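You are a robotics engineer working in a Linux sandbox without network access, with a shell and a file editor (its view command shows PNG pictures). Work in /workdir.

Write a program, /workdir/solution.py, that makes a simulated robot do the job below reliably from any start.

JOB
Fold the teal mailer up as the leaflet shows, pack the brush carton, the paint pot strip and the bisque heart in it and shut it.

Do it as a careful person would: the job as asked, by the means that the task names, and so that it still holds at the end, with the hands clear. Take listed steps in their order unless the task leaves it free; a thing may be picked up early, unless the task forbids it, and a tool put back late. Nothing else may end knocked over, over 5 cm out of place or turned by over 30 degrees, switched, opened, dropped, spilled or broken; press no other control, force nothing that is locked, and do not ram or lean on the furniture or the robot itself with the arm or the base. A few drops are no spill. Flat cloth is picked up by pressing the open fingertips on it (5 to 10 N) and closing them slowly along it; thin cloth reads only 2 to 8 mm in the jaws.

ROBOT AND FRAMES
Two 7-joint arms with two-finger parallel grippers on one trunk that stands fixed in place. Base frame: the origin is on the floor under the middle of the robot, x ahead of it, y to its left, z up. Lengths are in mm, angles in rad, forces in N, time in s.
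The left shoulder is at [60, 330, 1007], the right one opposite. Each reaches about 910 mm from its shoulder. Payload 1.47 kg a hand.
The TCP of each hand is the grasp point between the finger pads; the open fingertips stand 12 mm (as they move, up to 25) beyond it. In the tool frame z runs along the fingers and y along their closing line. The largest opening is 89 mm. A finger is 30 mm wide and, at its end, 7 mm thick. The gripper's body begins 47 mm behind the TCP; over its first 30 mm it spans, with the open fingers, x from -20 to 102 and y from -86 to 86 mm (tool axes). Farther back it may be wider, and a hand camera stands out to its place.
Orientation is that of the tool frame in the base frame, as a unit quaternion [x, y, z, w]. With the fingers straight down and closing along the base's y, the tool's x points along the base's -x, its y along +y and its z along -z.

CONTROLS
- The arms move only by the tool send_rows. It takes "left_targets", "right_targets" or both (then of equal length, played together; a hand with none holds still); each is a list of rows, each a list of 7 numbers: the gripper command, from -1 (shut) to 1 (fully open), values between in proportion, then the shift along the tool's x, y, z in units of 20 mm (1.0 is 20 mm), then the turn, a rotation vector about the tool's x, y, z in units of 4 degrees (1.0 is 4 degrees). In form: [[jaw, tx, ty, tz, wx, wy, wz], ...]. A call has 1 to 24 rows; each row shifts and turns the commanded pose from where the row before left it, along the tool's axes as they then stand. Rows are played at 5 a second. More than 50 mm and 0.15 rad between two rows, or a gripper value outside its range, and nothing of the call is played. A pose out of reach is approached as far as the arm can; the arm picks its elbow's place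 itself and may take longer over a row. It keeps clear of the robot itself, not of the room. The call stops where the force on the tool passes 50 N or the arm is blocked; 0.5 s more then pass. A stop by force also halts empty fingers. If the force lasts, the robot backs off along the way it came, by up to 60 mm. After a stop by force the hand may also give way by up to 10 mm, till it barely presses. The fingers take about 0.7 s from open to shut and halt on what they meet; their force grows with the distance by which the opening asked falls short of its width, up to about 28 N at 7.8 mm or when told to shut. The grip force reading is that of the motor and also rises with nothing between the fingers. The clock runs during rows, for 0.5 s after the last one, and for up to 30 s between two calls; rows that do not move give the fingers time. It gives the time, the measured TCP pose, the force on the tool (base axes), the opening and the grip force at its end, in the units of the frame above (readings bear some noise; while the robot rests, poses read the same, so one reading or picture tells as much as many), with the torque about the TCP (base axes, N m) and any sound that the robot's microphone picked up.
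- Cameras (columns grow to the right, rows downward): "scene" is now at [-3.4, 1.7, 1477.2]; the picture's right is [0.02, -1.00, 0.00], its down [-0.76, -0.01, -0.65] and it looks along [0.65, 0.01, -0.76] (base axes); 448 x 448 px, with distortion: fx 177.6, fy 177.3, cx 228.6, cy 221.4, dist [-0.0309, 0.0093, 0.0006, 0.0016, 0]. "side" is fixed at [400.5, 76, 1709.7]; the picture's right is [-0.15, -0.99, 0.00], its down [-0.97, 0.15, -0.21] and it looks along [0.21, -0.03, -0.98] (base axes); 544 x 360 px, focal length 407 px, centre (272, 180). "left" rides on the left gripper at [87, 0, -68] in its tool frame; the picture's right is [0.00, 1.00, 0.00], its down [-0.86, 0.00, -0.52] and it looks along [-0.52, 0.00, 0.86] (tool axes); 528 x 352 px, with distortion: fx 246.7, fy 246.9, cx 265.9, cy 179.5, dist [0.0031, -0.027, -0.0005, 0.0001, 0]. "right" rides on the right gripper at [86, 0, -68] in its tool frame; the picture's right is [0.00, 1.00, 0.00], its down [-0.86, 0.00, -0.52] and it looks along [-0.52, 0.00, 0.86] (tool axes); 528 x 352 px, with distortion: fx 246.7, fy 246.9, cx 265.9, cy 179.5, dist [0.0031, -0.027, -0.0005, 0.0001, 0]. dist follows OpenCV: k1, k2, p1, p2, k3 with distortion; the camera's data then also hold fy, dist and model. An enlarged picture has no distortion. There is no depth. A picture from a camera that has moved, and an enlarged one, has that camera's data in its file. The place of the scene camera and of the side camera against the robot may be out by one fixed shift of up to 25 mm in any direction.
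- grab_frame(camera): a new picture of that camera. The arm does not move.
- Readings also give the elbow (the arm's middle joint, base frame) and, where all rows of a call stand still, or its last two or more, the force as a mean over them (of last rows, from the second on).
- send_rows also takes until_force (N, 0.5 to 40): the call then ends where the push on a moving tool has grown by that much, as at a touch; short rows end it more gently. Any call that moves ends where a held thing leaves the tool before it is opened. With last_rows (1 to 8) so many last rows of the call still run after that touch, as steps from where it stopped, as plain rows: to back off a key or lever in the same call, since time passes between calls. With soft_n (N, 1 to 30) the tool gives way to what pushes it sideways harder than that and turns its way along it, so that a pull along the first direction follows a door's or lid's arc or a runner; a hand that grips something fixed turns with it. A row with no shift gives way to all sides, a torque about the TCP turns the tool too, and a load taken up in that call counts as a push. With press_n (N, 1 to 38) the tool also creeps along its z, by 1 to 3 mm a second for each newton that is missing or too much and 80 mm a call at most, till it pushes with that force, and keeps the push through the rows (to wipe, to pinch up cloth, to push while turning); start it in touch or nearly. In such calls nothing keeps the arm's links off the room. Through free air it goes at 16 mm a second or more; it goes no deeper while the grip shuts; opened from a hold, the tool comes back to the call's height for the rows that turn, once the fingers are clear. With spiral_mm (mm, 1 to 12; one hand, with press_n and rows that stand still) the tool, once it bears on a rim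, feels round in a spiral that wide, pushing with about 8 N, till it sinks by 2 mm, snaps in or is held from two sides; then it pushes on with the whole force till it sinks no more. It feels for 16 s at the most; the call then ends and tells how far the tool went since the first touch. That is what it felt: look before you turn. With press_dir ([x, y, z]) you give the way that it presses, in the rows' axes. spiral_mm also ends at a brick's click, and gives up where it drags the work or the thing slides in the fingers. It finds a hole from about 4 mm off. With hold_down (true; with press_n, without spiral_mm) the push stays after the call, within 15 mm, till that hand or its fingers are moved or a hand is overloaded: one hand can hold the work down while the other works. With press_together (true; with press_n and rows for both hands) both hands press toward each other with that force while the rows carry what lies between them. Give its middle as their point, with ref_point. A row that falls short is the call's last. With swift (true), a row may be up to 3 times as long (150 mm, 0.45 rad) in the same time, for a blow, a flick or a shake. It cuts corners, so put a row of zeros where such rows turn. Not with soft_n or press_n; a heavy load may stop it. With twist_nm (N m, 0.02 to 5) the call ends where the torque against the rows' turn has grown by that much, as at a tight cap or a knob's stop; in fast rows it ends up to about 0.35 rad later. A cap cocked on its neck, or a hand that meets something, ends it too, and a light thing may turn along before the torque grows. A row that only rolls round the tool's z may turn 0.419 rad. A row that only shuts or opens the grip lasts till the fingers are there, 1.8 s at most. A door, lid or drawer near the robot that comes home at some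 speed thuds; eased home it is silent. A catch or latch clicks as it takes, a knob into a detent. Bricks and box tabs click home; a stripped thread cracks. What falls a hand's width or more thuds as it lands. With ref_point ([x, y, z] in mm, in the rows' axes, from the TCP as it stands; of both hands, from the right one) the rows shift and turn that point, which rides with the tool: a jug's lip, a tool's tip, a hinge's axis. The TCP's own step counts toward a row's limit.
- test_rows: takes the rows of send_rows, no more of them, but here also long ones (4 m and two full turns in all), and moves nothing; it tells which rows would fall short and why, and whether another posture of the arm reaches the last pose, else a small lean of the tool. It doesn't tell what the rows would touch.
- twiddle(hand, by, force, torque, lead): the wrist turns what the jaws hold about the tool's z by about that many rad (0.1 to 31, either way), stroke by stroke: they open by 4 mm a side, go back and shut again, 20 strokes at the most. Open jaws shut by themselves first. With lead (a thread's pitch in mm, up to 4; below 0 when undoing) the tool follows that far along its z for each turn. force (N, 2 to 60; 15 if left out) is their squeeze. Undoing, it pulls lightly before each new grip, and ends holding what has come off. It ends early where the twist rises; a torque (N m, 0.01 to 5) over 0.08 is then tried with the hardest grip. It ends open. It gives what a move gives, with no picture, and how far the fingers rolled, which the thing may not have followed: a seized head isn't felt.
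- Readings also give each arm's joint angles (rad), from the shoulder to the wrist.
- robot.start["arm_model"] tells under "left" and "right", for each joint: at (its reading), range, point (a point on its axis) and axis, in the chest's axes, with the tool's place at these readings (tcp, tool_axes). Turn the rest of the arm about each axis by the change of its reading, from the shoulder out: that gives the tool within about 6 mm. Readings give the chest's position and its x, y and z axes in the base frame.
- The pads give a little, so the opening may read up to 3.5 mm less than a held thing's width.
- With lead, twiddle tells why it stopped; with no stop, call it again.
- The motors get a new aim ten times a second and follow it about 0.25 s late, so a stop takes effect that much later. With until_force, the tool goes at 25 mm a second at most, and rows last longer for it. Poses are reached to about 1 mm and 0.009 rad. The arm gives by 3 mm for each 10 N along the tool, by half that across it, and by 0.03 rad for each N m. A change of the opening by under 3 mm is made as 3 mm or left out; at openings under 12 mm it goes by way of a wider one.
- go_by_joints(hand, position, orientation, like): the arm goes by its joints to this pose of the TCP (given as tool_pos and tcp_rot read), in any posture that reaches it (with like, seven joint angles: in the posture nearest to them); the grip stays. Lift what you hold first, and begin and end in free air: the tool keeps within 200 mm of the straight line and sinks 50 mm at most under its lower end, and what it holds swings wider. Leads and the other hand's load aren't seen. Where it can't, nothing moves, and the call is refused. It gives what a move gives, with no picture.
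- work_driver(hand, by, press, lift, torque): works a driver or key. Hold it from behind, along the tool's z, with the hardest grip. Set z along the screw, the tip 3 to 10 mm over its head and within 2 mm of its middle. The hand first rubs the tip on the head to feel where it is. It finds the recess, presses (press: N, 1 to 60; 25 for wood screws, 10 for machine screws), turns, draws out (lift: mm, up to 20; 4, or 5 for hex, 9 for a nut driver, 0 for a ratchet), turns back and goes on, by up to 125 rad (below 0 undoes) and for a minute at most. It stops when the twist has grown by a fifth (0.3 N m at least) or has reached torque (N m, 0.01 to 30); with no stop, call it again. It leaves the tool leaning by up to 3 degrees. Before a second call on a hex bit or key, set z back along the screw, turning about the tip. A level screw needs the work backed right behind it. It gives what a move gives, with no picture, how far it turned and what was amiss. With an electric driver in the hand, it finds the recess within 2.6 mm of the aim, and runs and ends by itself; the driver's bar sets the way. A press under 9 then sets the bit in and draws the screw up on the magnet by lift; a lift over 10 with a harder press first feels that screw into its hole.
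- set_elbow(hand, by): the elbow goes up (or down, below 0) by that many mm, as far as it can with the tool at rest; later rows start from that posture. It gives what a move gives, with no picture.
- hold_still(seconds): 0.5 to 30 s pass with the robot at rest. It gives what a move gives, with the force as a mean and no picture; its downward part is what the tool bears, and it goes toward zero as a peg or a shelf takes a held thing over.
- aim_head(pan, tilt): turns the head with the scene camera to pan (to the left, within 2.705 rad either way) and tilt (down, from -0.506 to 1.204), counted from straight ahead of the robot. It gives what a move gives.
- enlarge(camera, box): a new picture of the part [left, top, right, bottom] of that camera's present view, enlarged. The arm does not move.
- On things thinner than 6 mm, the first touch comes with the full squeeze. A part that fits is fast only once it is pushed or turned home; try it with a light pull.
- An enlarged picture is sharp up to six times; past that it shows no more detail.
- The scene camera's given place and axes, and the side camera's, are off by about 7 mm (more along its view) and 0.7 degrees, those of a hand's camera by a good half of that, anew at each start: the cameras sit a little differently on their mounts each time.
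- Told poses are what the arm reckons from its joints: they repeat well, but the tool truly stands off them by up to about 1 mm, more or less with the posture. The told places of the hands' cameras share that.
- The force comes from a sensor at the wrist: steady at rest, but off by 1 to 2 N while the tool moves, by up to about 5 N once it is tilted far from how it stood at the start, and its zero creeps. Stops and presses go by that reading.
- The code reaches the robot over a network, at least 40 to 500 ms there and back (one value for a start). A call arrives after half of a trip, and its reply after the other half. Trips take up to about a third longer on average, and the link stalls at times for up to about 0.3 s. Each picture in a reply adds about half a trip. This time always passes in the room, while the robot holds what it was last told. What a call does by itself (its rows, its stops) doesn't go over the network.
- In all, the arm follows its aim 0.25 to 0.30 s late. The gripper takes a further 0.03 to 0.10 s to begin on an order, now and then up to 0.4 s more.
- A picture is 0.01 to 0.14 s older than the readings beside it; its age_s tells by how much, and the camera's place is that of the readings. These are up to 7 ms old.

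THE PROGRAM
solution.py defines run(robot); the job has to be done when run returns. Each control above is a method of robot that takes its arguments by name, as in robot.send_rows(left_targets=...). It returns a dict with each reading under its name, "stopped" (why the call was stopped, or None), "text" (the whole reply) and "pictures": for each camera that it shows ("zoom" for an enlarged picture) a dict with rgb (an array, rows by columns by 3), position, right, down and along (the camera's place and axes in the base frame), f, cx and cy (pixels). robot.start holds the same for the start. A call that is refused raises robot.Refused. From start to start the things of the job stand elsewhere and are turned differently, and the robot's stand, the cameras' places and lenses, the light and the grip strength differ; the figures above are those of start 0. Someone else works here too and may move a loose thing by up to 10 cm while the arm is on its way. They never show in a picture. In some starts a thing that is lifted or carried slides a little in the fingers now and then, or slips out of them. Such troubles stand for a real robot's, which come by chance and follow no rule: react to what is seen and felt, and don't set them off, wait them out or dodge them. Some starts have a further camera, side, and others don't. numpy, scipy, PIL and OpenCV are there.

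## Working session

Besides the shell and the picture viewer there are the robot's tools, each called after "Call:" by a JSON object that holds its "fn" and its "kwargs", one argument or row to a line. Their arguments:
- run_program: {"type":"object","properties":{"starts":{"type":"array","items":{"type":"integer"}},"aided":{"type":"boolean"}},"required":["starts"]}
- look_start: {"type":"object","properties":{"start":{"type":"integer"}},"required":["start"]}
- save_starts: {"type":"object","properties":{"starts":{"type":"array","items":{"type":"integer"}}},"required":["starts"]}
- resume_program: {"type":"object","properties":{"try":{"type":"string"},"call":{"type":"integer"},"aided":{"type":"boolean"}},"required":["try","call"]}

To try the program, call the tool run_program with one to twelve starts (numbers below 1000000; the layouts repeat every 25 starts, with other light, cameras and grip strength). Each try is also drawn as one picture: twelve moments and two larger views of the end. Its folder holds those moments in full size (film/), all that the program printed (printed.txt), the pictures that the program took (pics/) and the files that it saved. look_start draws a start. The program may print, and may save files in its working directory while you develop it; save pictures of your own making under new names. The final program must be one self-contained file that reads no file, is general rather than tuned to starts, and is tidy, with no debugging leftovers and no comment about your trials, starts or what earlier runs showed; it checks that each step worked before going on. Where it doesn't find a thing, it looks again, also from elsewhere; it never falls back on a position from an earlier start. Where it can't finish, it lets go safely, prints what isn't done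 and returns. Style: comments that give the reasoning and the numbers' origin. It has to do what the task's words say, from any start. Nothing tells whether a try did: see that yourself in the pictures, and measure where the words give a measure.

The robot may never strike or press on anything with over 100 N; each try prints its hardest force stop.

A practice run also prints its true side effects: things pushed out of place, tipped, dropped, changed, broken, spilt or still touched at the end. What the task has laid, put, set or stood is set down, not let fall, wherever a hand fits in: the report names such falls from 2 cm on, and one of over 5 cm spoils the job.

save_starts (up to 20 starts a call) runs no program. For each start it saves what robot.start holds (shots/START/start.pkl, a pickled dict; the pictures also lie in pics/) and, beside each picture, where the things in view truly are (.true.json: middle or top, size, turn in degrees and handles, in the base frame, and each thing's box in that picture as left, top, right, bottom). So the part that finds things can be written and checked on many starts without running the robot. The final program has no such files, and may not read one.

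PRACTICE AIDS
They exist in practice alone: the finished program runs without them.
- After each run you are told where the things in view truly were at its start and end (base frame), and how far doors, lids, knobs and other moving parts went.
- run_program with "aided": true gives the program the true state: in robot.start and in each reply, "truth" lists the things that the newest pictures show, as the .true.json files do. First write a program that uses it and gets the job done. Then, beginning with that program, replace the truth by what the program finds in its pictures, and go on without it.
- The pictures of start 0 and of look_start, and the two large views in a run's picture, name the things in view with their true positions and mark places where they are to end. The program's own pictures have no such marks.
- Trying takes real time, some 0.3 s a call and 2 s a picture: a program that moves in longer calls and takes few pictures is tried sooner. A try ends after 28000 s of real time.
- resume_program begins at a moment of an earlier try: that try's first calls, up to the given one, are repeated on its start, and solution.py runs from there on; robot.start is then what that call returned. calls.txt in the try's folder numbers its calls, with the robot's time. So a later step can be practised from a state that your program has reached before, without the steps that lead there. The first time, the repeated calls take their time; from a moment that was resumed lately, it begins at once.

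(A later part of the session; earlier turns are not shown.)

```bash
cd /workdir; cat src/p5.py
```

```text
# -------------------------------------------------------------- the job's state

# A free hand's places, out of the way, with its camera on the box.
BESIDE = Pose(-20, 190, 100, 270, 0, 45, 0)
HOME = Pose(-20, 200, 230, 270, 0, 55, 0)  # also above the post and the upright lid


class Job:
    """What is known of the scene, and the means to keep that up to date."""

    def __init__(self, robot):
        self.bot = Bot(robot)
        self.eyes = Eyes(self.bot)
        self.left, self.right = self.hands = self.bot.hands
        self.box = self.table = None
        self.places = {}  # where the things lie that have been seen and aren't packed yet
        self.packed = {}
        self.latched = dict(left=False, right=False)

    def survey(self):
        views = [self.eyes.view(camera, self.bot.robot.start["pictures"][camera]) for camera in self.eyes.mounts]
        for _ in range(3):
            self.box = locate_blank(self.bot, self.eyes, views)
            views = calibrate(self.bot, self.eyes, self.box)
            if views:
                break
            self.eyes = Eyes(self.bot)
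        else:
            raise Failed("the pictures of the mailer don't agree")
        self.bot.frame = frame_of(self.box)
        middle = np.array([np.mean(Table.X_RANGE), self.box["y"], self.box["z"]])
        found = {thing: find_thing(thing, views, middle, 480) for thing in THINGS}
        self.places = {thing: place for thing, place in found.items() if place}
        self.table = Table(views, self.box, self.places)

    def views(self):
        corners = np.vstack(MAILER.surfaces(self.box)[0])
        middle = (corners.min(0) + corners.max(0)) / 2
        views = [self.eyes.zoom(middle, np.linalg.norm(corners - middle, axis=1).max() + 20),
                 self.eyes.grab("left"), self.eyes.grab("right")]
        for view in views:
            self.table.blot(view)
        return views

    def look(self, expected=()):
        """Measure the box anew. `expected` holds the angles that the last step should have left."""
        self.box.update(expected)
        views = self.views()
        track(self.box, views, list(expected))
        self.bot.frame = frame_of(self.box)

    def stage(self, behind, room, yaw):
        """A place for the box, so far behind the table's edge, with that much room on its right.
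        It stays at least 85 mm left of the robot's middle: further right, the right arm's wrist
        comes too near the trunk in the low strokes at the table's edge."""
        return Frame(self.table.front + behind, max(85, self.table.right + room), self.table.z, yaw)

    def is_at(self, frame, along, across, turn):
        x, y, _ = frame.to_local(frame_of(self.box)[:3])
        return abs(x) < along and abs(y) < across and abs(wrap(self.box["yaw"] - frame.yaw)) < turn

    def retreat(self):
        """Let go, back out the way the fingers point and go home, as far as each of these can be done."""
        for hand in sorted(self.hands, key=lambda hand: hand.holds or hand.presses):  # the holder last
            with suppress(Failed):
                if hand.presses:
                    hand.lift_off()
                hand.holds = False
                hand.sync()
                if hand.width > hand.aim.w + 1:  # something is between the jaws
                    hand.go(opened(hand.pose, min(OPEN, hand.width + 14)), step=OPEN)
                hand.go(backed(hand.pose, 90), step=15)
            with suppress(Failed):
                hand.go(Pose(z=max(hand.pose.z, HOME.z)))
        self.go_home()

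    def go_home(self):
        if self.box:
            self.bot.frame = frame_of(self.box)._replace(yaw=0)
            for hand in sorted(self.hands, key=lambda hand: hand.pose.y):
                hand.fly(HOME)
                hand.go(Pose())  # a move by joints leaves the jaws as they were
            self.bot.frame = frame_of(self.box)


# ---------------------------------------------------------- front and back wall

# The corners of the shut fingertips in the tool's axes, from their middle.
FINGERTIPS = np.array([(x * a, y * b, z) for a, b, z in ((15, 7, 0), (10, 15, -10)) for x in (-1, 1) for y in (-1, 1)])
# Card springs back to about 0.55 of the angle at which it was held for some seconds (0.5 after
# one second). So a crease that is to stand at 90 is folded to 150 or more and held there.
DWELL = 5


def pushing(hinge, flat, upright, angle, radius, spin, lx, ly):
    """The pose in which the shut fingertips hold a panel at an angle, touching its outside at a
    radius from a point on its crease. The panel points along `flat` at 0 and `upright` at 90."""
    c, s = cos_sin(angle)
    normal = s * flat - c * upright
    foremost = (FINGERTIPS @ tool_axes(spin, lx, ly).T @ normal).min()
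    return Pose(*(hinge + radius * (c * flat + s * upright) + (CARD / 2 - foremost) * normal), spin, lx, ly, 0)


def on_back(angle, radius, y, *attitude):
    return pushing(np.array([WALL_X, y, CARD / 2]), X, Z, angle, radius, *attitude)


def on_front(angle, radius, y, *attitude):
    return pushing(np.array([-WALL_X, y, CARD / 2]), -X, Z, angle, radius, *attitude)


def edge_stage(job):
    """The front wall overhangs by 42 mm, and the right hand has room to hold the floor."""
    return job.stage(60, 410, 0)


def touch_down(hand):
    """Lower the fingertips till they touch, and give their height."""
    hand.go(Pose(z=-4), step=2, until_force=2)
    return hand.true_pose.z


# The V between a back ear and a wing; a fingertip on the table fits in it with 2 mm to spare.
NOTCH = Pose(106.5, 114, 8, 450, 0, 0, 0)


def drag_by_notches(job, goal):
    """A fingertip in each notch cages the blank without squeezing it. Slowly, or they ride up on it."""
    job.bot.both(NOTCH._replace(z=60))
    for hand in job.hands:
        hand.set_swivel(0)
    job.bot.both(NOTCH)
    for hand in job.hands:
        if touch_down(hand) > 0.6 * CARD:  # on the card: try a little further out
            hand.go(Pose(z=NOTCH.z), Pose(y=NOTCH.y + 4))
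            touch_down(hand)
        hand.go(Pose(z=hand.pose.z + 0.3))
    job.bot.sweep(goal, job.hands, step=3, turn=1.2)
    job.box.update(goal._asdict())
    job.bot.both(Pose(z=110))


def drag_by_pressing(job, goal):
    """Where the notches are out of reach, or the arms would cross, open fingertips pressed on the
    blank take it along. It slips by about a third, so this only brings it nearer."""
    start = frame_of(job.box)
    turn = np.clip(wrap(goal.yaw - start.yaw), -50, 50)
    middle = np.array([50, 0, 0])
    job.bot.frame = Frame(*start.to_base(middle), -turn / 2)
    job.bot.both(Pose(0, 100, 60, 450, 0, 0, 60), Pose(z=10))
    for hand in job.hands:
        touch_down(hand)
    job.bot.sweep(Frame(*goal.to_base(middle), turn / 2), job.hands, step=4, turn=1.5, press_n=9)
    for hand in job.hands:
        hand.sync()
    job.bot.both(Pose(z=110))
    place = start.to_base(middle) * 0.3 + goal.to_base(middle) * 0.7
    yaw = start.yaw + 0.7 * turn
    job.box.update(Frame(*Frame(*place, yaw).to_base(-middle), yaw)._asdict())


def slide_to_edge(job):
    """Flat card can't be got hold of on a bare table, so the blank goes to the table's edge."""
    goal = edge_stage(job)
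    if job.is_at(goal, 5, 20, 3):
        return
    job.bot.frame = frame_of(job.box)._replace(yaw=0)
    for hand in sorted(job.hands, key=lambda hand: hand.pose.y):
        hand.fly(Pose(20, 170, HOME.z, 450, 0, 0, 0), swivel=10)
    job.look()
    for _ in range(10):
        job.box["yaw"] = wrap(job.box["yaw"])
        job.bot.frame = frame_of(job.box)
        postures = [hand.arm.posture(hand.to_base(NOTCH._replace(z=110)), 0) for hand in job.hands]
        if abs(job.box["yaw"]) < 40 and all(joints is not None and joints[Arm.ELBOW] > 0.7 for joints in postures):
            drag_by_notches(job, goal)
        else:
            drag_by_pressing(job, goal)
        job.look()
        if job.is_at(goal, 5, 20, 3):
            return
    raise Failed("the blank doesn't come to the table's edge")


# Leaning far forward, the right hand holds the floor down under the path of the lid.
BACK_HOLD = Pose(-18, 10, 22, 180, -58, 18, 0)


def lift_back_wall(job):
    """Pressing the overhang down rocks the lid up, and a finger slips under it. That finger then
    swings lid and back wall over together; the wall's crease has the longer lever and gives first."""
    left, right = job.hands
    flat = job.box["back"] < 15
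    if flat:
        slide_to_edge(job)
    job.bot.move({left: [Pose(152, 170, 70, 270, 0, 45, 0)], right: [Pose(-107, 25, 40, 180, 0, 0, 0)]})
    left.set_swivel(50)
    right.set_swivel(25)
    if flat:
        right.go(Pose(z=6))
        right.go(Pose(z=-8), step=2)  # about 19 degrees of tilt
    left.go(Pose(152, 150, 24, 270, 0, 72))
    left.go(Pose(y=60))  # under the lid itself, for a wing would bend
    right.go(Pose(z=8), step=3)
    # The hand turns with the lid, so that the fingertip doesn't slide on it and drag the blank round.
    way = [on_back(angle, 107, 60, *attitude) for angle, *attitude in (
        (35, 248, 6, 83), (45, 240, 10, 83), (57, 228, 14, 81), (70, 217, 18, 77), (90, 205, 20, 72),
        (105, 200, 20, 67), (120, 200, 18, 60), (140, 200, 14, 50))]
    left.go(way[0], step=8, turn=4)
    right.go(Pose(z=45), BACK_HOLD._replace(z=55))
    right.press_on(BACK_HOLD)
    left.go(*way[1:], step=12)
    job.bot.wait(0.7)
    left.go(*way[-2:0:-1], step=20)
    left.go(Pose(y=170), Pose(135, 170, 70, 360, 10, 35))
    job.look({"back": 64, "lid": 0})


def set_back_wall(job):
    """From behind, low on the wall itself so that the lid's crease stays straight, fold it far over."""
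    left, right = job.hands
    if not right.presses:
        right.go(BACK_HOLD._replace(y=60, z=110), BACK_HOLD._replace(z=55))
        right.press_on(BACK_HOLD)
    left.go(Pose(135, 170, 70, 360, 10, 35, 0), Pose(118, 140, 42, 360, 22, 33), Pose(110, 40, 42))
    left.go(*(on_back(angle, radius, y, 360, lx, ly) for angle, radius, y, lx, ly in (
        (70, 50, 38, 22, 33), (95, 48, 35, 20, 30), (115, 46, 30, 12, 25), (135, 46, 25, 5, 20))), step=8)
    left.go(on_back(160, 46, 25, 360, 0, 20), step=4)  # the ears meet the side walls here, and the arm gives
    job.bot.wait(DWELL)
    left.go(*(on_back(angle, 46, 30, 360, lx, 25) for angle, lx in ((135, 5), (115, 12), (95, 20), (75, 23))), step=10)
    left.go(Pose(95, 70, 70, 360, 15, 30), Pose(110, 200, 90))
    right.lift_off()
    job.bot.move({right: [Pose(-60, 20, 70, 180, -30, 10), Pose(-90, 70, 120, 180, -10, 0)],
                  left: [Pose(), Pose(60, 220, 100, 270, 0, 35)]})
    job.look({"back": 85, "lid": 0})


BEFORE_FRONT = Pose(-125, 30, 50, 360, -42, 10, 0)


def lift_front_wall(job):
    """The left hand holds the floor down; the right one comes up under the overhang."""
    left, right = job.hands
    job.bot.move({left: [Pose(60, 220, 100, 270, 0, 35, 0)], right: [Pose(-90, 70, 120, 180, -10, 0, 0)]})
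    left.set_swivel(55)
    right.set_swivel(20)
    job.bot.move({left: [Pose(-5, 190, 100, 180, -5, 35), Pose(-5, 45, 50)],
                  right: [Pose(-120, 70, 120, 360, -10, 0), BEFORE_FRONT]})
    left.press_on(Pose(-5, 45, 12))
    right.go(Pose(-123, 30, -30), Pose(x=-98))
    # The radius shrinks as the wall rises, or its top edge would catch under the fingertips.
    way = [on_front(angle, radius, 30, 360, -44, 10) for angle, radius in (
        (-8, 51), (10, 50), (30, 48), (50, 44), (75, 39), (100, 38), (75, 39), (50, 42), (30, 44))]
    right.go(*way[:6], step=8)
    job.bot.wait(0.7)
    right.go(*way[6:], BEFORE_FRONT, step=15)
    left.lift_off()
    job.look({"front": 50})


def set_front_wall(job):
    """With the holder moved back out of its way, the front wall is folded far over."""
    left, right = job.hands
    if left.pose.y > 100:
        job.bot.move({left: [Pose(0, 150, 100, 180, -5, 35, 0), Pose(5, 55, 60)],
                      right: [Pose(-120, 70, 120, 360, -10, 0, 0), BEFORE_FRONT]})
    left.press_on(Pose(22, 58, 12, 180, -12, 45))
    right.go(*(on_front(angle, radius, 20, 360, -44, 10) for angle, radius in (
        (45, 42), (70, 39), (95, 38), (115, 38), (135, 39))), step=8)
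    right.go(on_front(154, 39, 20, 360, -44, 10), step=4)
    job.bot.wait(DWELL)
    right.go(*(on_front(angle, 38, 20, 360, -44, 10) for angle in (135, 115, 95, 75)), step=10)
    right.go(Pose(-100, 40, 90, 360, -30, 10))
    left.lift_off()
    left.go(Pose(0, 130, 100, 180, -5, 35), BESIDE)
    job.look({"front": 80})


# ---------------------------------------------------------- ears and side walls

def take_box(job, hand):
    """Grip the front wall from above, leaning in its plane. That sets it upright, too."""
    if hand.other.holds:
        hand.go(BESIDE._replace(z=130))
        let_box_go(hand.other)
        job.look()
    hand.go(Pose(-49, 55, 115, 450, 0, 27, 36))
    hand.set_swivel(25 if hand is job.left else -5)
    hand.go(Pose(-47, 28, 17))
    hand.go(Pose(w=0), step=10)
    if not 1 < hand.width < 6:
        raise Failed(f"the front wall is not in the jaws; they read {hand.width:.1f} mm")
    hand.holds = True
    job.box["front"] = 90


def let_box_go(hand):
    hand.holds = False
    hand.go(Pose(w=30))
    hand.go(Pose(y=60, z=115))
    hand.go(Pose(-45, 170, 130, 340, 0, 30, 0), BESIDE._replace(z=130))


def bring_box(job, holder, goal):
    """The holder slides the box to a place and keeps it there. The other hand comes along beside it."""
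    if holder.holds and job.is_at(goal, 12, 12, 4):
        return
    if not holder.holds:
        take_box(job, holder)
    holder.other.go(BESIDE)
    job.bot.sweep(goal, job.hands, step=12, turn=4)
    job.box.update(goal._asdict())
    job.look()


def side_stage(job, hand, turned=True):
    """Where a hand works on its side of the box, lying nearly flat. That side is turned towards
    the robot, more so on the right, where the wrist has to pass in front of the post."""
    return job.stage(110, 415, 10) if hand is job.left else job.stage(110, 455, -28 if turned else -20)


# Nearly flat, camera up: the fingers' broad sides lie level and the gripper clears the table.
FLAT = (270, 0, 68)
EAR_Z = 21  # half way up the part of an ear that has its full length


def come_low(job, hand):
    hand.go(BESIDE)
    hand.set_swivel(50 if hand is job.left else 30)
    hand.go(Pose(-40, 145, 40, *FLAT))


def fold_front_ear(job, hand):
    """A fingertip goes round the ear's crease and presses it back against the front wall."""
    bring_box(job, hand.other, side_stage(job, hand, turned=False))
    come_low(job, hand)
    way = [pushing(np.array([-WALL_X - 1, EAR_Y, EAR_Z]), Y, X, angle, radius, *FLAT)
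           for angle, radius in ((45, 30), (65, 29), (90, 23), (112, 22), (145, 32), (172, 36))]
    hand.go(Pose(-72, 135, EAR_Z), Pose(y=109))
    hand.go(Pose(x=-55), *way, step=8)
    job.bot.wait(2)
    hand.go(*way[-2:0:-1], step=15)
    hand.go(Pose(y=135), BESIDE)
    job.look({f"{hand.name} front ear": 90})


def fold_back_ear(job, hand):
    """Nothing holds the back wall, so the jaws open on the way: one finger stays behind the wall,
    the other takes the ear round, and at last they pinch the two together."""
    bring_box(job, hand.other, side_stage(job, hand))
    come_low(job, hand)

    def jaws(inner, outer, y):
        return Pose((inner + outer) / 2, y, EAR_Z, *FLAT, outer - inner)

    hand.go(Pose(0, 140, 24), Pose(80, 134, EAR_Z), Pose(85, 109))
    hand.go(Pose(55, 109), Pose(32, 111), step=8)  # far out on the ear, or it wedges against the side wall
    hand.go(Pose(18, 102), Pose(14, 94), Pose(21, 93.5), step=8)
    # Keeping towards the wall lifts the ear's corner over the slot in the floor.
    hand.go(jaws(22, 59, 92), jaws(26, 59, 86), jaws(29, 58, 76), step=8)
    hand.go(jaws(32, 51, 68), jaws(34, 49, 54), step=8)
    hand.go(jaws(44, 44, 54), step=20)
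    job.bot.wait(0.5)
    hand.go(jaws(33, 49, 54), step=20)
    hand.go(jaws(30, 49, 70), jaws(26, 49.5, 92), step=12)
    hand.go(Pose(y=134), Pose(w=0), Pose(0, 140, 30), BESIDE)
    job.look({f"{hand.name} back ear": 92})


# (Y, Z) of the inner and the outer fingertip while the inner wall is rolled over the ears.
# The outer one stays on the outer wall; the inner one keeps to the inner wall's outside.
ROLL = (((88, 92), (117, 51)), ((66, 91), (93, 50)), ((53, 78), (85.5, 46)), ((45, 60), (85, 42)),
        ((47, 43), (85, 36)), ((54, 28), (85, 28)), ((56, 19), (85.5, 19)), ((67, 19), (85, 19)))
SIDE_X = -8  # a little forward of the middle, so that the gripper's body clears the lid


def fold_side_wall(job, hand):
    """Raise the side wall, roll it over the ears and press its tab into the slot."""
    holder, side = hand.other, hand.name
    bring_box(job, holder, side_stage(job, hand))
    held = holder.pose

    def under(angle, radius, lean):
        return pushing(np.array([SIDE_X, SIDE_Y, CARD / 2]), Y, Z, angle, radius, 180, 0, lean)

    def jaws(inner, outer):
        (y, z), (dy, dz) = np.add(inner, outer) / 2, np.subtract(outer, inner)
        return Pose(SIDE_X, y, z, 180, 0, np.degrees(np.arctan2(-dz, dy)), np.hypot(dy, dz))

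    hand.go(BESIDE)
    hand.set_swivel(55 if hand is job.left else 35)
    hand.go(Pose(SIDE_X, 215, 90, 180, 0, 45, 0), Pose(y=225, z=30, ly=52))
    holder.go(swung(held, SIDE_Y * Y, -X, 14), step=5, turn=3)  # lifts the flat wall's end by 68 mm
    hand.go(Pose(y=176, z=18), step=15)
    job.bot.move({holder: [held], hand: [under(25, 100, 52)]}, step=5, turn=2)
    hand.go(under(45, 98, 54), under(60, 96, 55), under(75, 95, 55), under(88, 94, 55), step=8)
    for fingertips in ROLL:
        hand.go(jaws(*fingertips), step=5, turn=4)
    clicks = job.bot.clicks
    hand.go(Pose(y=80, w=0), step=30)
    job.bot.wait(0.5)
    # Pinched, the wall can't slide down. So the inner finger alone wipes it down, 3 mm into its way.
    inside = hand.true_pose.y - hand.width / 2
    hand.go(Pose(y=inside + 15, w=24), step=4)
    hand.go(Pose(z=9), step=2)
    hand.go(Pose(y=inside + 5), step=5)
    hand.go(Pose(z=78))
    hand.go(Pose(0, 79, 68, w=0))
    for force in (6, 10):  # on the wall's top, till the tab clicks
        hand.go(Pose(z=45), step=2, until_force=force)
    hand.go(Pose(x=-10, z=110), Pose(-20, 150, 130, 200, 0, 25), BESIDE._replace(z=130))
    job.latched[side] = job.bot.clicks > clicks
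    job.look({f"{side} wall": 89, f"{side} top": 85, f"{side} inner": 95})
```

```bash
cd /workdir; cat src/p6.py src/p7.py
```

```text
# ------------------------------------------------------- picking things up, packing

# turn: the bearing of the camera's side in the thing's frame. lean: towards the camera's side.
# A hand only leans about its closing line, and keeps that lean, so the thing stays level.
Grip = namedtuple("Grip", "turn lean")
# A hand's way with a thing: the poses it goes through, and where the thing lies at the end.
Plan = namedtuple("Plan", "hand grip way goal")

CARRY = 26  # a carried thing's underside: just over the other things, so that a slip does no harm
OVER_WALL = 73  # likewise, 13 mm over the box's walls
# The box is only wide enough for jaws that close along Y, so the long things go in by their ends.
# Leaning 12 degrees to the front keeps the gripper off the lid. The carton and the strip lie side
# by side with room for a finger's edge between them, the heart on both. (X, Z) of their undersides:
SLOTS = {CARTON: (-14, CARD), STRIP: (22, CARD), HEART: (4, CARD + THING_HEIGHT)}
PACK_LEAN = 12


def span(thing, grip):
    return thing.length if grip.turn % 180 else thing.width


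def holding(hand, thing, place, grip, spin=None):
    """The hand's own pose for a thing that lies at a place. The pads' lower corner stays 4 mm up."""
    height = 4 + 15 * abs(cos_sin(grip.lean)[1])
    x, y, z, own_spin = hand.to_own(Pose(place.x, place.y, place.z + height, place.yaw + grip.turn, 0, 0, 0))[:4]
    spin = 150 + (own_spin - 150) % 360 if spin is None else spin
    return Pose(x, y, z, spin, *(grip.lean * np.array(cos_sin(spin))), span(thing, grip))


class Planner:
    """Finds hand, grip and way for moving one thing, clear of everything else that is known."""

    def __init__(self, job, thing):
        self.job, self.thing = job, thing
        job.bot.frame = job.table.frame
        turns, shifts = panel_places(job.box)
        flat = grid(Frame(0, 0, CARD / 2, 0), (-104, 240), (-204, 204), 8).reshape(-1, 3)
        panels = MAILER.label_at(flat)
        card = (turns[panels] @ flat[..., None])[panels >= 0, :, 0] + shifts[panels[panels >= 0]]
        others = [footprint(other, place) + 10 * Z for other, place in job.places.items() if other is not thing]
        self.obstacles = cKDTree(np.vstack([job.table.obstacles, card[card[:, 2] > job.table.z + 10], *others]))

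    def room(self, hand, pose):
        tcp, axes = tool_place(hand.to_base(pose))
        balls = gripper_balls(pose.w)
        return (self.obstacles.query(balls[:, :3] @ axes.T + tcp)[0] - balls[:, 3]).min()

    def reaches(self, hand, pose):
        joints = hand.arm.posture(hand.to_base(pose), EASY_SWIVEL)
        return joints is not None and joints[Arm.ELBOW] > 0.6

    def can_hold(self, hand, pose, margin):
        wide = opened(pose, min(OPEN, pose.w + 20))
        return self.room(hand, wide) > margin and self.reaches(hand, backed(wide, 50)) and self.reaches(hand, pose)

    def route(self, hand, grip, start, end, margin):
        """Poses on a straight or bowed line between two poses that keeps over the table, or None."""
        shares = np.linspace(0, 1, 9)
        aside = np.cross(Z, unit(np.subtract(end[:3], start[:3]) + 1e-6))
        for bow in (0, 40, -40, 80, -80):
            points = np.linspace(start[:3], end[:3], 9) + np.outer(bow * np.sin(np.pi * shares), aside)
            spins = np.linspace(start.spin, end.spin, 9)
            way = [Pose(*point, spin, *(grip.lean * np.array(cos_sin(spin))), start.w)
                   for point, spin in zip(points, spins)]
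            under = np.array([hand.to_base(pose)[:3] for pose in way])
            if (self.job.table.at(self.job.table.free, under).all()
                    and all(self.room(hand, pose) > margin for pose in way)
                    and all(self.reaches(hand, pose) for pose in way[2::2])):
                return way
        return None

    def holds(self, place, grips, margin):
        """The hands and grips that can take the thing from a place, the nearer hand first."""
        for hand in sorted(self.job.hands, key=lambda hand: np.linalg.norm(hand.arm.shoulder - place[:3])):
            for grip in grips:
                pose = holding(hand, self.thing, place, grip)
                if self.can_hold(hand, pose, margin):
                    yield hand, grip, pose

    def into_box(self, place, margin):
        """The thing is carried low to the box's side, and only there lifted over the wall."""
        box, (x, z) = frame_of(self.job.box), SLOTS[self.thing]
        side = np.sign(box.to_local(place[:3])[1])
        turns = (90, 270, 0, 180) if self.thing is HEART else (90, 270)
        for hand, grip, start in self.holds(place, [Grip(turn, PACK_LEAN) for turn in turns], margin):
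            goal = Frame(*box.to_base([x, 0, z]), box.yaw + 180 - grip.turn)
            gate = goal._replace(**dict(zip("xyz", box.to_base([-25, 160 * side, 0]))))
            end, gate = (holding(hand, self.thing, frame, grip) for frame in (goal, gate))
            top = self.job.table.frame.to_local(box[:3])[2] + OVER_WALL - z
            rest = [raised(gate, OVER_WALL), raised(end, top), end]
            if all(self.reaches(hand, pose) for pose in (*rest, raised(end, 110))):
                way = self.route(hand, grip, raised(start, CARRY), raised(gate, CARRY), margin)
                if way:
                    return Plan(hand, grip, way + rest, goal)
        return None

    def onto_table(self, place, spots, margin, suits=lambda goal: True):
        """To the first of some spots that can be got to, in a turn that suits."""
        leans = (0, -12, 12, -24, 24)
        holds = list(self.holds(place, [Grip(turn, lean) for turn in (0, 180, 90, 270) for lean in leans], margin))
        for spot in spots:
            for hand, grip, start in holds[:12]:
                for spin in sorted((190, 270, 360, 450), key=lambda spin: abs(spin - start.spin)):
                    goal = Frame(*spot, mirrored(Pose(0, 0, 0, spin, 0, 0, 0), hand.side).spin - grip.turn)
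                    end = holding(hand, self.thing, goal, grip)
                    if self.can_hold(hand, end, margin) and suits(goal):
                        way = self.route(hand, grip, raised(start, CARRY), raised(end, CARRY), margin)
                        if way:
                            return Plan(hand, grip, way + [end], goal)
        return None

    def spots(self, shunned, near, count):
        """Places for the thing outside a zone, with the whole of it on free table, nearest first."""
        table = self.job.table
        others = table.hull([footprint(other, place) for other, place in self.job.places.items()
                             if other is not self.thing])
        barred = table.grown(shunned | ~table.free, self.thing.length / 2 + 8) | table.grown(others, 75)
        spots = table.points[::6, ::6][~barred[::6, ::6]]
        stretch = np.min([np.linalg.norm((spots - hand.arm.shoulder)[:, :2], axis=1) for hand in self.job.hands], 0)
        cost = np.linalg.norm(spots - near, axis=1) + 3 * np.maximum(stretch - 680, 0)
        return spots[np.argsort(cost)][:count]


def raised(pose, mm):
    return pose._replace(z=pose.z + mm)


# Clearances to plan with. The gripper's balls and the obstacles both err on the large side by
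# 10 mm or more, so the second is still clear.
MARGINS = (4, -12)


def search(job, thing):
    """Look for a thing all over the table, from several places."""
    table = job.table
    job.places.pop(thing, None)
    middle = np.array([np.mean(Table.X_RANGE), job.box["y"], table.z])
    for x, y, spin in ((0, 210, 450), (60, 230, 190), (0, 200, 290)):
        job.bot.frame = Frame(table.front + 80, table.left - 330, table.z, 0)
        for hand in sorted(job.hands, key=lambda hand: hand.pose.y):
            hand.fly(Pose(x, y, LOOK_HEIGHT, spin, 0, 0, OPEN))
        views = [job.eyes.zoom(middle, 430), job.eyes.grab("left"), job.eyes.grab("right")]
        place = find_thing(thing, views, middle, 480)
        if place and table.at(table.free, np.array(place[:3])):
            job.places[thing] = place
            return
    raise Failed(f"the {thing.name} is nowhere to be seen")


def withdraw(hand):
    """Up from a thing and back towards the shoulder, to where a move by joints can begin."""
    hand.go(raised(hand.pose, 60))
    aim = hand.to_base(Pose(z=HOME.z))
    away = aim[:2] - hand.arm.shoulder[:2]
    x, y = aim[:2] - unit(away) * max(0, np.linalg.norm(away) - 620)
    hand.go(hand.to_own(aim._replace(x=x, y=y)))


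def pick(job, thing, plan):
    """Take the thing as planned. It may have been moved meanwhile, so the last look is from 5 cm."""
    hand, place = plan.hand, job.places[thing]
    pose = holding(hand, thing, place, plan.grip)
    wide = min(OPEN, pose.w + 20)
    hand.fly(raised(opened(pose, wide), HOME.z))
    hand.go(Pose(), backed(opened(pose, wide), 50))
    seen = find_thing(thing, [job.eyes.grab(hand.name)], np.array(place[:3]), 110)
    turn = seen and wrap(seen.yaw - place.yaw, 180)
    if not seen or np.linalg.norm(np.subtract(seen[:3], place[:3])) > 15 or abs(turn) > 12:
        withdraw(hand)
        if seen:
            job.places[thing] = seen
        else:
            job.places.pop(thing)
        return False
    job.places[thing] = place = seen._replace(yaw=place.yaw + turn)
    pose = opened(holding(hand, thing, place, plan.grip, pose.spin + hand.side * turn), wide)
    # The carton's ends leave only 2 mm a side, so a finger may land on one: then try a little aside.
    for aside in (0, 2.5, -2.5):
        down = Pose(*(pose[:3] + aside * tool_axes(*pose[3:6])[:, 1]), *pose[3:])
        hand.go(backed(down, 20))
        if not hand.go(down, step=5, until_force=4):
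            break
        hand.go(backed(hand.pose, 12))
    else:
        raise Failed(f"the fingers don't get round the {thing.name}")
    hand.go(opened(hand.pose, span(thing, plan.grip) - 9), step=OPEN)  # 8 mm short gives the full squeeze
    if abs(hand.width - span(thing, plan.grip) + 1) > 5:
        raise Failed(f"the {thing.name} is not in the jaws; they read {hand.width:.1f} mm")
    hand.holds = True
    return True


def set_down(hand, width):
    """Lower what the hand holds till it stands, and open the jaws."""
    hand.go(raised(hand.pose, -25), step=2.5, until_force=4)
    hand.holds = False
    hand.go(opened(hand.pose, min(OPEN, width + 9)), step=OPEN)


def carry(job, thing, plan):
    """Carry out a plan. Tells whether the thing was found at its goal afterwards."""
    hand = plan.hand
    job.bot.frame = job.table.frame
    if not pick(job, thing, plan):
        return False
    *way, end = (opened(pose, hand.aim.w) for pose in plan.way)
    del job.places[thing]
    hand.go(raised(hand.pose, CARRY), step=12)
    hand.go(*way[1:9], step=25)
    for pose in way[9:]:
        hand.go(pose, step=20)
    hand.go(raised(end, 9), step=15)
    set_down(hand, span(thing, plan.grip))
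    hand.go(raised(end, 50)._replace(w=None), step=15)
    return True


def work_zone(job):
    """The part of the table that the blank and the low fingers will sweep."""
    start, goal = frame_of(job.box), edge_stage(job)
    boxes = [flat_blank(Frame(*frame)) for frame in np.linspace(start._replace(yaw=wrap(start.yaw)), goal, 12)]
    boxes += [{**flat_blank(side_stage(job, hand)), "back": 60} for hand in job.hands]
    zone = job.table.hull([np.vstack(MAILER.surfaces(box)[0]) for box in boxes[11:]])
    zone |= np.any([job.table.cover(box) for box in boxes], axis=0)
    return job.table.grown(zone, 22)


def in_the_way(job):
    zone = work_zone(job)
    return [thing for thing in THINGS
            if thing not in job.places or job.table.at(zone, footprint(thing, job.places[thing])).any()]


def clear_the_way(job):
    """Set aside those of the three things that lie where the mailer will be worked on."""
    for thing in in_the_way(job):
        if thing not in job.places:
            search(job, thing)
        if thing in in_the_way(job):
            planner, place = Planner(job, thing), job.places[thing]
            spots = planner.spots(work_zone(job), place[:3], 25)
            plan = next(filter(None, (planner.onto_table(place, spots, margin) for margin in MARGINS)), None)
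            if not plan:
                raise Failed(f"there is no way to set the {thing.name} aside")
            if carry(job, thing, plan):
                check_on_table(job, thing, plan)


def check_on_table(job, thing, plan):
    seen = find_thing(thing, [job.eyes.grab(plan.hand.name)], np.array(plan.goal[:3]), 60)
    if seen:
        job.places[thing] = seen
    withdraw(plan.hand)
    job.go_home()


def check_in_box(job, thing, plan):
    """From here the hand's camera sees the floor over the front wall."""
    hand, box = plan.hand, frame_of(job.box)
    job.bot.frame = box
    hand.go(Pose(z=80), Pose(20, 0, 115))
    seen = find_thing(thing, [job.eyes.grab(hand.name)], np.array(plan.goal[:3]), 40)
    if seen:
        job.packed[thing] = seen
    hand.go(Pose(-25, 170, 150), raised(Pose(-25, 200, 0), HOME.z))
    job.go_home()


def lid_stage(job):
    """Far enough back for the right hand to stand steeply beside the box, clear of its own trunk."""
    return job.stage(max(555 - job.table.front, 110), 460, -8)


def pack(job, thing):
    """Put a thing in its slot. If no hand can take it there from where it lies, it is first laid
    beside the box, turned so that one can."""
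    if job.right.holds or job.left.holds:
        bring_box(job, job.right, lid_stage(job))
        let_box_go(job.right)
        for hand in job.hands:
            hand.go(Pose(z=HOME.z))
        job.go_home()
    for _ in range(4):
        if thing not in job.places:
            search(job, thing)
            job.go_home()
        job.look()
        planner, place = Planner(job, thing), job.places[thing]
        plan = next(filter(None, (planner.into_box(place, margin) for margin in MARGINS)), None)
        if plan:
            if carry(job, thing, plan):
                return check_in_box(job, thing, plan)
            continue
        box = frame_of(job.box)
        side = np.sign(box.to_local(place[:3])[1])
        spots = planner.spots(job.table.grown(job.table.cover(job.box), 30), box.to_base([-25, 180 * side, 0]), 25)
        plan = next(filter(None, (planner.onto_table(place, spots, margin, lambda goal: planner.into_box(goal, margin))
                                  for margin in MARGINS)), None)
        if not plan:
            raise Failed(f"there is no way to get the {thing.name} to the box")
        if carry(job, thing, plan):
            check_on_table(job, thing, plan)


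# ---------------------------------------------------------------------- the lid

WALL_HEIGHT, LID_LENGTH = LID_X - WALL_X, FLAP_X - LID_X
WING_Z = 37  # from the lid's crease; a wing is long here, and a hand that lies flat clears the side wall


def lid_crease(box):
    c, s = cos_sin(box["back"])
    return np.array([WALL_X + WALL_HEIGHT * c, 0, CARD / 2 + WALL_HEIGHT * s])


def on_lid(box, *pose):
    """A pose that is given from the crease of an upright lid, for the lid as it stands."""
    pose = swung(Pose(*pose), 0 * X, Y, 90 - box["back"] - box["lid"])
    return Pose(*(pose[:3] + lid_crease(box)), *pose[3:])


def clamp_lid(box, hand):
    """Grip the lid from the side, through the flat wing."""
    hand.go(on_lid(box, -5, 175, WING_Z + 90, 270, 0, 50, 60), on_lid(box, -5, 140, WING_Z + 25, *FLAT, 60))
    hand.go(on_lid(box, -2, 50, WING_Z, *FLAT, 60))
    hand.go(on_lid(box, 0, 50, WING_Z, *FLAT, 0), step=12)
    if not 1 < hand.width < 8:
        raise Failed(f"the lid is not in the jaws; they read {hand.width:.1f} mm")


def unclamp_lid(box, hand, w):
    hand.go(Pose(w=w))
    hand.go(on_lid(box, 0, 140, WING_Z + 25, *FLAT, w), step=20)


def pinch_wing(box, hand):
    """One finger takes the wing round; the other goes behind the lid, and they pinch the two together."""
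    def outside(angle, radius):
        return on_lid(box, *pushing(np.array([0, WING_Y, WING_Z]), Y, -X, angle, radius, *FLAT))

    def jaws(inner, outer, y):
        return on_lid(box, (inner + outer) / 2, y, WING_Z, *FLAT, outer - inner)

    hand.go(on_lid(box, 30, 145, WING_Z + 12, *FLAT, 0), on_lid(box, 30, 101, WING_Z + 8, *FLAT, 0))
    hand.go(on_lid(box, 0, 101, WING_Z + 8, *FLAT, 0), outside(45, 24), step=8)
    hand.go(outside(70, 25), outside(88, 26), step=8)
    hand.go(jaws(-26, 8, 80), step=8)
    hand.go(jaws(-23, 6, 64), step=6)
    hand.go(jaws(-14, 5, 52), step=6)
    hand.go(jaws(-1.5, -1.5, 50), step=20)
    hand.bot.wait(0.5)


def crease_flap(box, hand):
    """The tuck flap is only folded to 110: it should still spring against the front wall, to hold the lid."""
    tilt = box["back"] + box["lid"] - 90
    attitude = (450, tilt - 5, 15)
    way = [on_lid(box, *pushing(np.array([0, 10, LID_LENGTH]), Z, -X, angle, radius, *attitude))
           for angle, radius in ((45, 26), (70, 30), (90, 32), (110, 32))]
    hand.go(on_lid(box, 0, 170, LID_LENGTH + 70, 330, tilt, 30, 0), on_lid(box, 42, 10, LID_LENGTH + 90, *attitude, 0),
            on_lid(box, 42, 10, LID_LENGTH + 30, *attitude, 0))
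    hand.go(on_lid(box, 5, 10, LID_LENGTH + 30, *attitude, 0), way[0], step=8)
    hand.go(*way[1:], step=8)
    hand.bot.wait(0.5)
    hand.go(*way[-2::-1], step=15)
    hand.go(on_lid(box, -10, 10, LID_LENGTH + 80, *attitude, 0))
    hand.go(on_lid(box, -40, 170, LID_LENGTH + 90, 450, tilt, 20, 0))


def fold_lid_flaps(job):
    """Wings and tuck flap. One hand always holds the lid, so that its own crease stays straight."""
    left, right = job.hands
    job.look()
    box = job.box
    clamp_lid(box, left)
    right.go(on_lid(box, 10, 190, WING_Z + 80, 270, 0, 50, 0))
    right.set_swivel(35)
    pinch_wing(box, right)
    unclamp_lid(box, left, 50)
    pinch_wing(box, left)
    unclamp_lid(box, left, 60)
    crease_flap(box, left)
    # Only the finger on the wing moves at first; the other would drag the box.
    right.go(on_lid(box, -27, 50, WING_Z, *FLAT, 58), step=20)
    right.go(on_lid(box, -24, 135, WING_Z + 30, *FLAT, 58), step=20)
    right.go(Pose(-10, 200, 170, w=0))
    job.look({"left wing": 92, "right wing": 100, "flap": 52})


def shut_lid(job):
    """The right hand holds the box down by a side wall. The left one pushes the lid over with its
    outer finger, while its inner finger curls the tuck flap in behind the front wall."""
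    left, right = job.hands
    left.set_swivel(55)
    job.bot.move({left: [Pose(-60, 150, 200, 450, 0, 10, 0), Pose(-80, 25, 120, 450, -5, 5)],
                  right: [Pose(0, 150, 130, 450, 0, 20, 0), Pose(0, 105, 100, 450, 0, 13)]})
    right.press_on(Pose(0, 93.5, 66), 25)
    # The flap needs the box's place to 2 mm along X, and the press may have shifted it: feel the front wall.
    left.go(Pose(-76, 25, 48), Pose(-70, 25, 35, 450, -8, 0))
    if not left.go(Pose(x=-52), step=1.5, until_force=2):
        raise Failed("the front wall is not where it was seen")
    shift = left.true_pose.x + 13.5 + WALL_X + CARD / 2  # the finger's back is 13.5 from the fingertips' middle
    job.bot.frame = Frame(*job.bot.frame.to_base(shift * X), job.bot.frame.yaw)
    crease = lid_crease(job.box)[::2]  # from here on points are (X, Z)

    def along(slope):
        c, s = cos_sin(slope)
        return np.array([-c, s])

    def on_top(slope, radius):
        return crease + radius * along(slope) + CARD / 2 * along(slope + 90)

    def on_flap(slope, angle, radius):
        return crease + LID_LENGTH * along(slope) + radius * along(slope - angle) + CARD / 2 * along(slope - angle + 90)

    def jaws(outer, inner):
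        (x, z), (dx, dz) = (outer + inner) / 2, outer - inner
        return Pose(x, 0, z, 450, np.degrees(np.arctan2(-dz, dx)), 0, np.hypot(dx, dz))

    def outer_only(outer, lean, w):
        return jaws(outer, outer + w * along(lean))

    slowly = dict(step=5, turn=4)
    left.go(Pose(x=-75), Pose(-60, 5, 225), Pose(crease[0] - 30, 0, 220, 450, 0, 0, 85))
    left.go(outer_only(on_top(95, 70) + (9, 0), 0, 85))
    left.go(*(outer_only(on_top(slope, 70), lean, 85) for slope, lean in ((90, 2), (72, 14), (55, 27))), **slowly)
    # The flap's tip has to pass the front wall's top on its inside, so it is curled to 120 meanwhile.
    for slope, angle, on_flap_at, on_lid_at in ((55, 45, 35, 70), (55, 70, 35, 70), (53, 92, 35, 68), (49, 110, 35, 64),
                                                (43, 121, 35, 60), (32, 123, 34, 52), (23, 114, 23, 46)):
        left.go(jaws(on_top(slope, on_lid_at), on_flap(slope, angle, on_flap_at)), **slowly)
    left.go(outer_only(on_top(22, 46), 0, 62), **slowly)
    left.go(outer_only(on_top(14, 56), 10, 62), outer_only(on_top(5, 70), 14, 62), **slowly)
    left.go(outer_only(on_top(-3, 70), 14, 62), **slowly)
    job.bot.wait(DWELL)
    left.go(Pose(z=120), step=8)
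    right.lift_off()
    job.bot.move({left: [Pose(0, 170, 150, 380, 0, 20, 0), raised(BESIDE, 40)],
                  right: [Pose(0, 170, 130, 380, 0, 20, 0), raised(BESIDE, 40)]})
    job.bot.wait(DWELL)  # a lid that doesn't hold has crept up by then
    job.look({"lid": 90, "flap": 88})


# ---------------------------------------------------------------- the whole job

def steps(job):
    """(what is to be done, the action, whether it is done, how many attempts it gets)"""
    def at_least(**angles):
        return lambda: all(job.box[name.replace("_", " ")] >= angle for name, angle in angles.items())

    yield "find the mailer and the things", job.survey, lambda: job.table is not None, 2
    yield "make room for the work", partial(clear_the_way, job), lambda: not in_the_way(job), 6
    yield "lift the back wall", partial(lift_back_wall, job), at_least(back=45), 3
    yield "fold the back wall up", partial(set_back_wall, job), at_least(back=78), 3
    yield "lift the front wall", partial(lift_front_wall, job), at_least(front=35), 3
    yield "fold the front wall up", partial(set_front_wall, job), at_least(front=72), 3
    for hand in job.hands:
        for end, action in (("front", fold_front_ear), ("back", fold_back_ear)):
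            ear = f"{hand.name} {end} ear"
            yield f"fold the {ear} in", partial(action, job, hand), at_least(**{ear: 80}), 3
    for hand in job.hands[::-1]:
        yield (f"roll the {hand.name} wall over", partial(fold_side_wall, job, hand),
               partial(job.latched.get, hand.name), 3)
    for thing in THINGS:
        yield f"pack the {thing.name}", partial(pack, job, thing), partial(job.packed.get, thing), 5
    yield "fold the lid's flaps", partial(fold_lid_flaps, job), at_least(left_wing=80, right_wing=80, flap=35), 3
    yield "shut the lid", partial(shut_lid, job), at_least(lid=84), 4


def attempt(job, action):
    """Run an action; if it fails on the way, get clear and see how things stand."""
    try:
        action()
    except Failed as failure:
        print(f"  starting over, as {failure}")
        job.retreat()
        if job.table:
            job.look()


def run(robot):
    job = Job(robot)
    to_do = list(steps(job))
    with suppress(Failed):
        while to_do:
            what, action, done, attempts = to_do[0]
            print(what)
            for _ in range(attempts):
                if not done():
                    attempt(job, action)
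            if not done():
                break
            del to_do[0]
    if to_do:
        with suppress(Failed):
            job.retreat()
        print("Not done:", "; ".join(what for what, *_ in to_do))
    else:
        print("The mailer is folded, packed and shut.")
```

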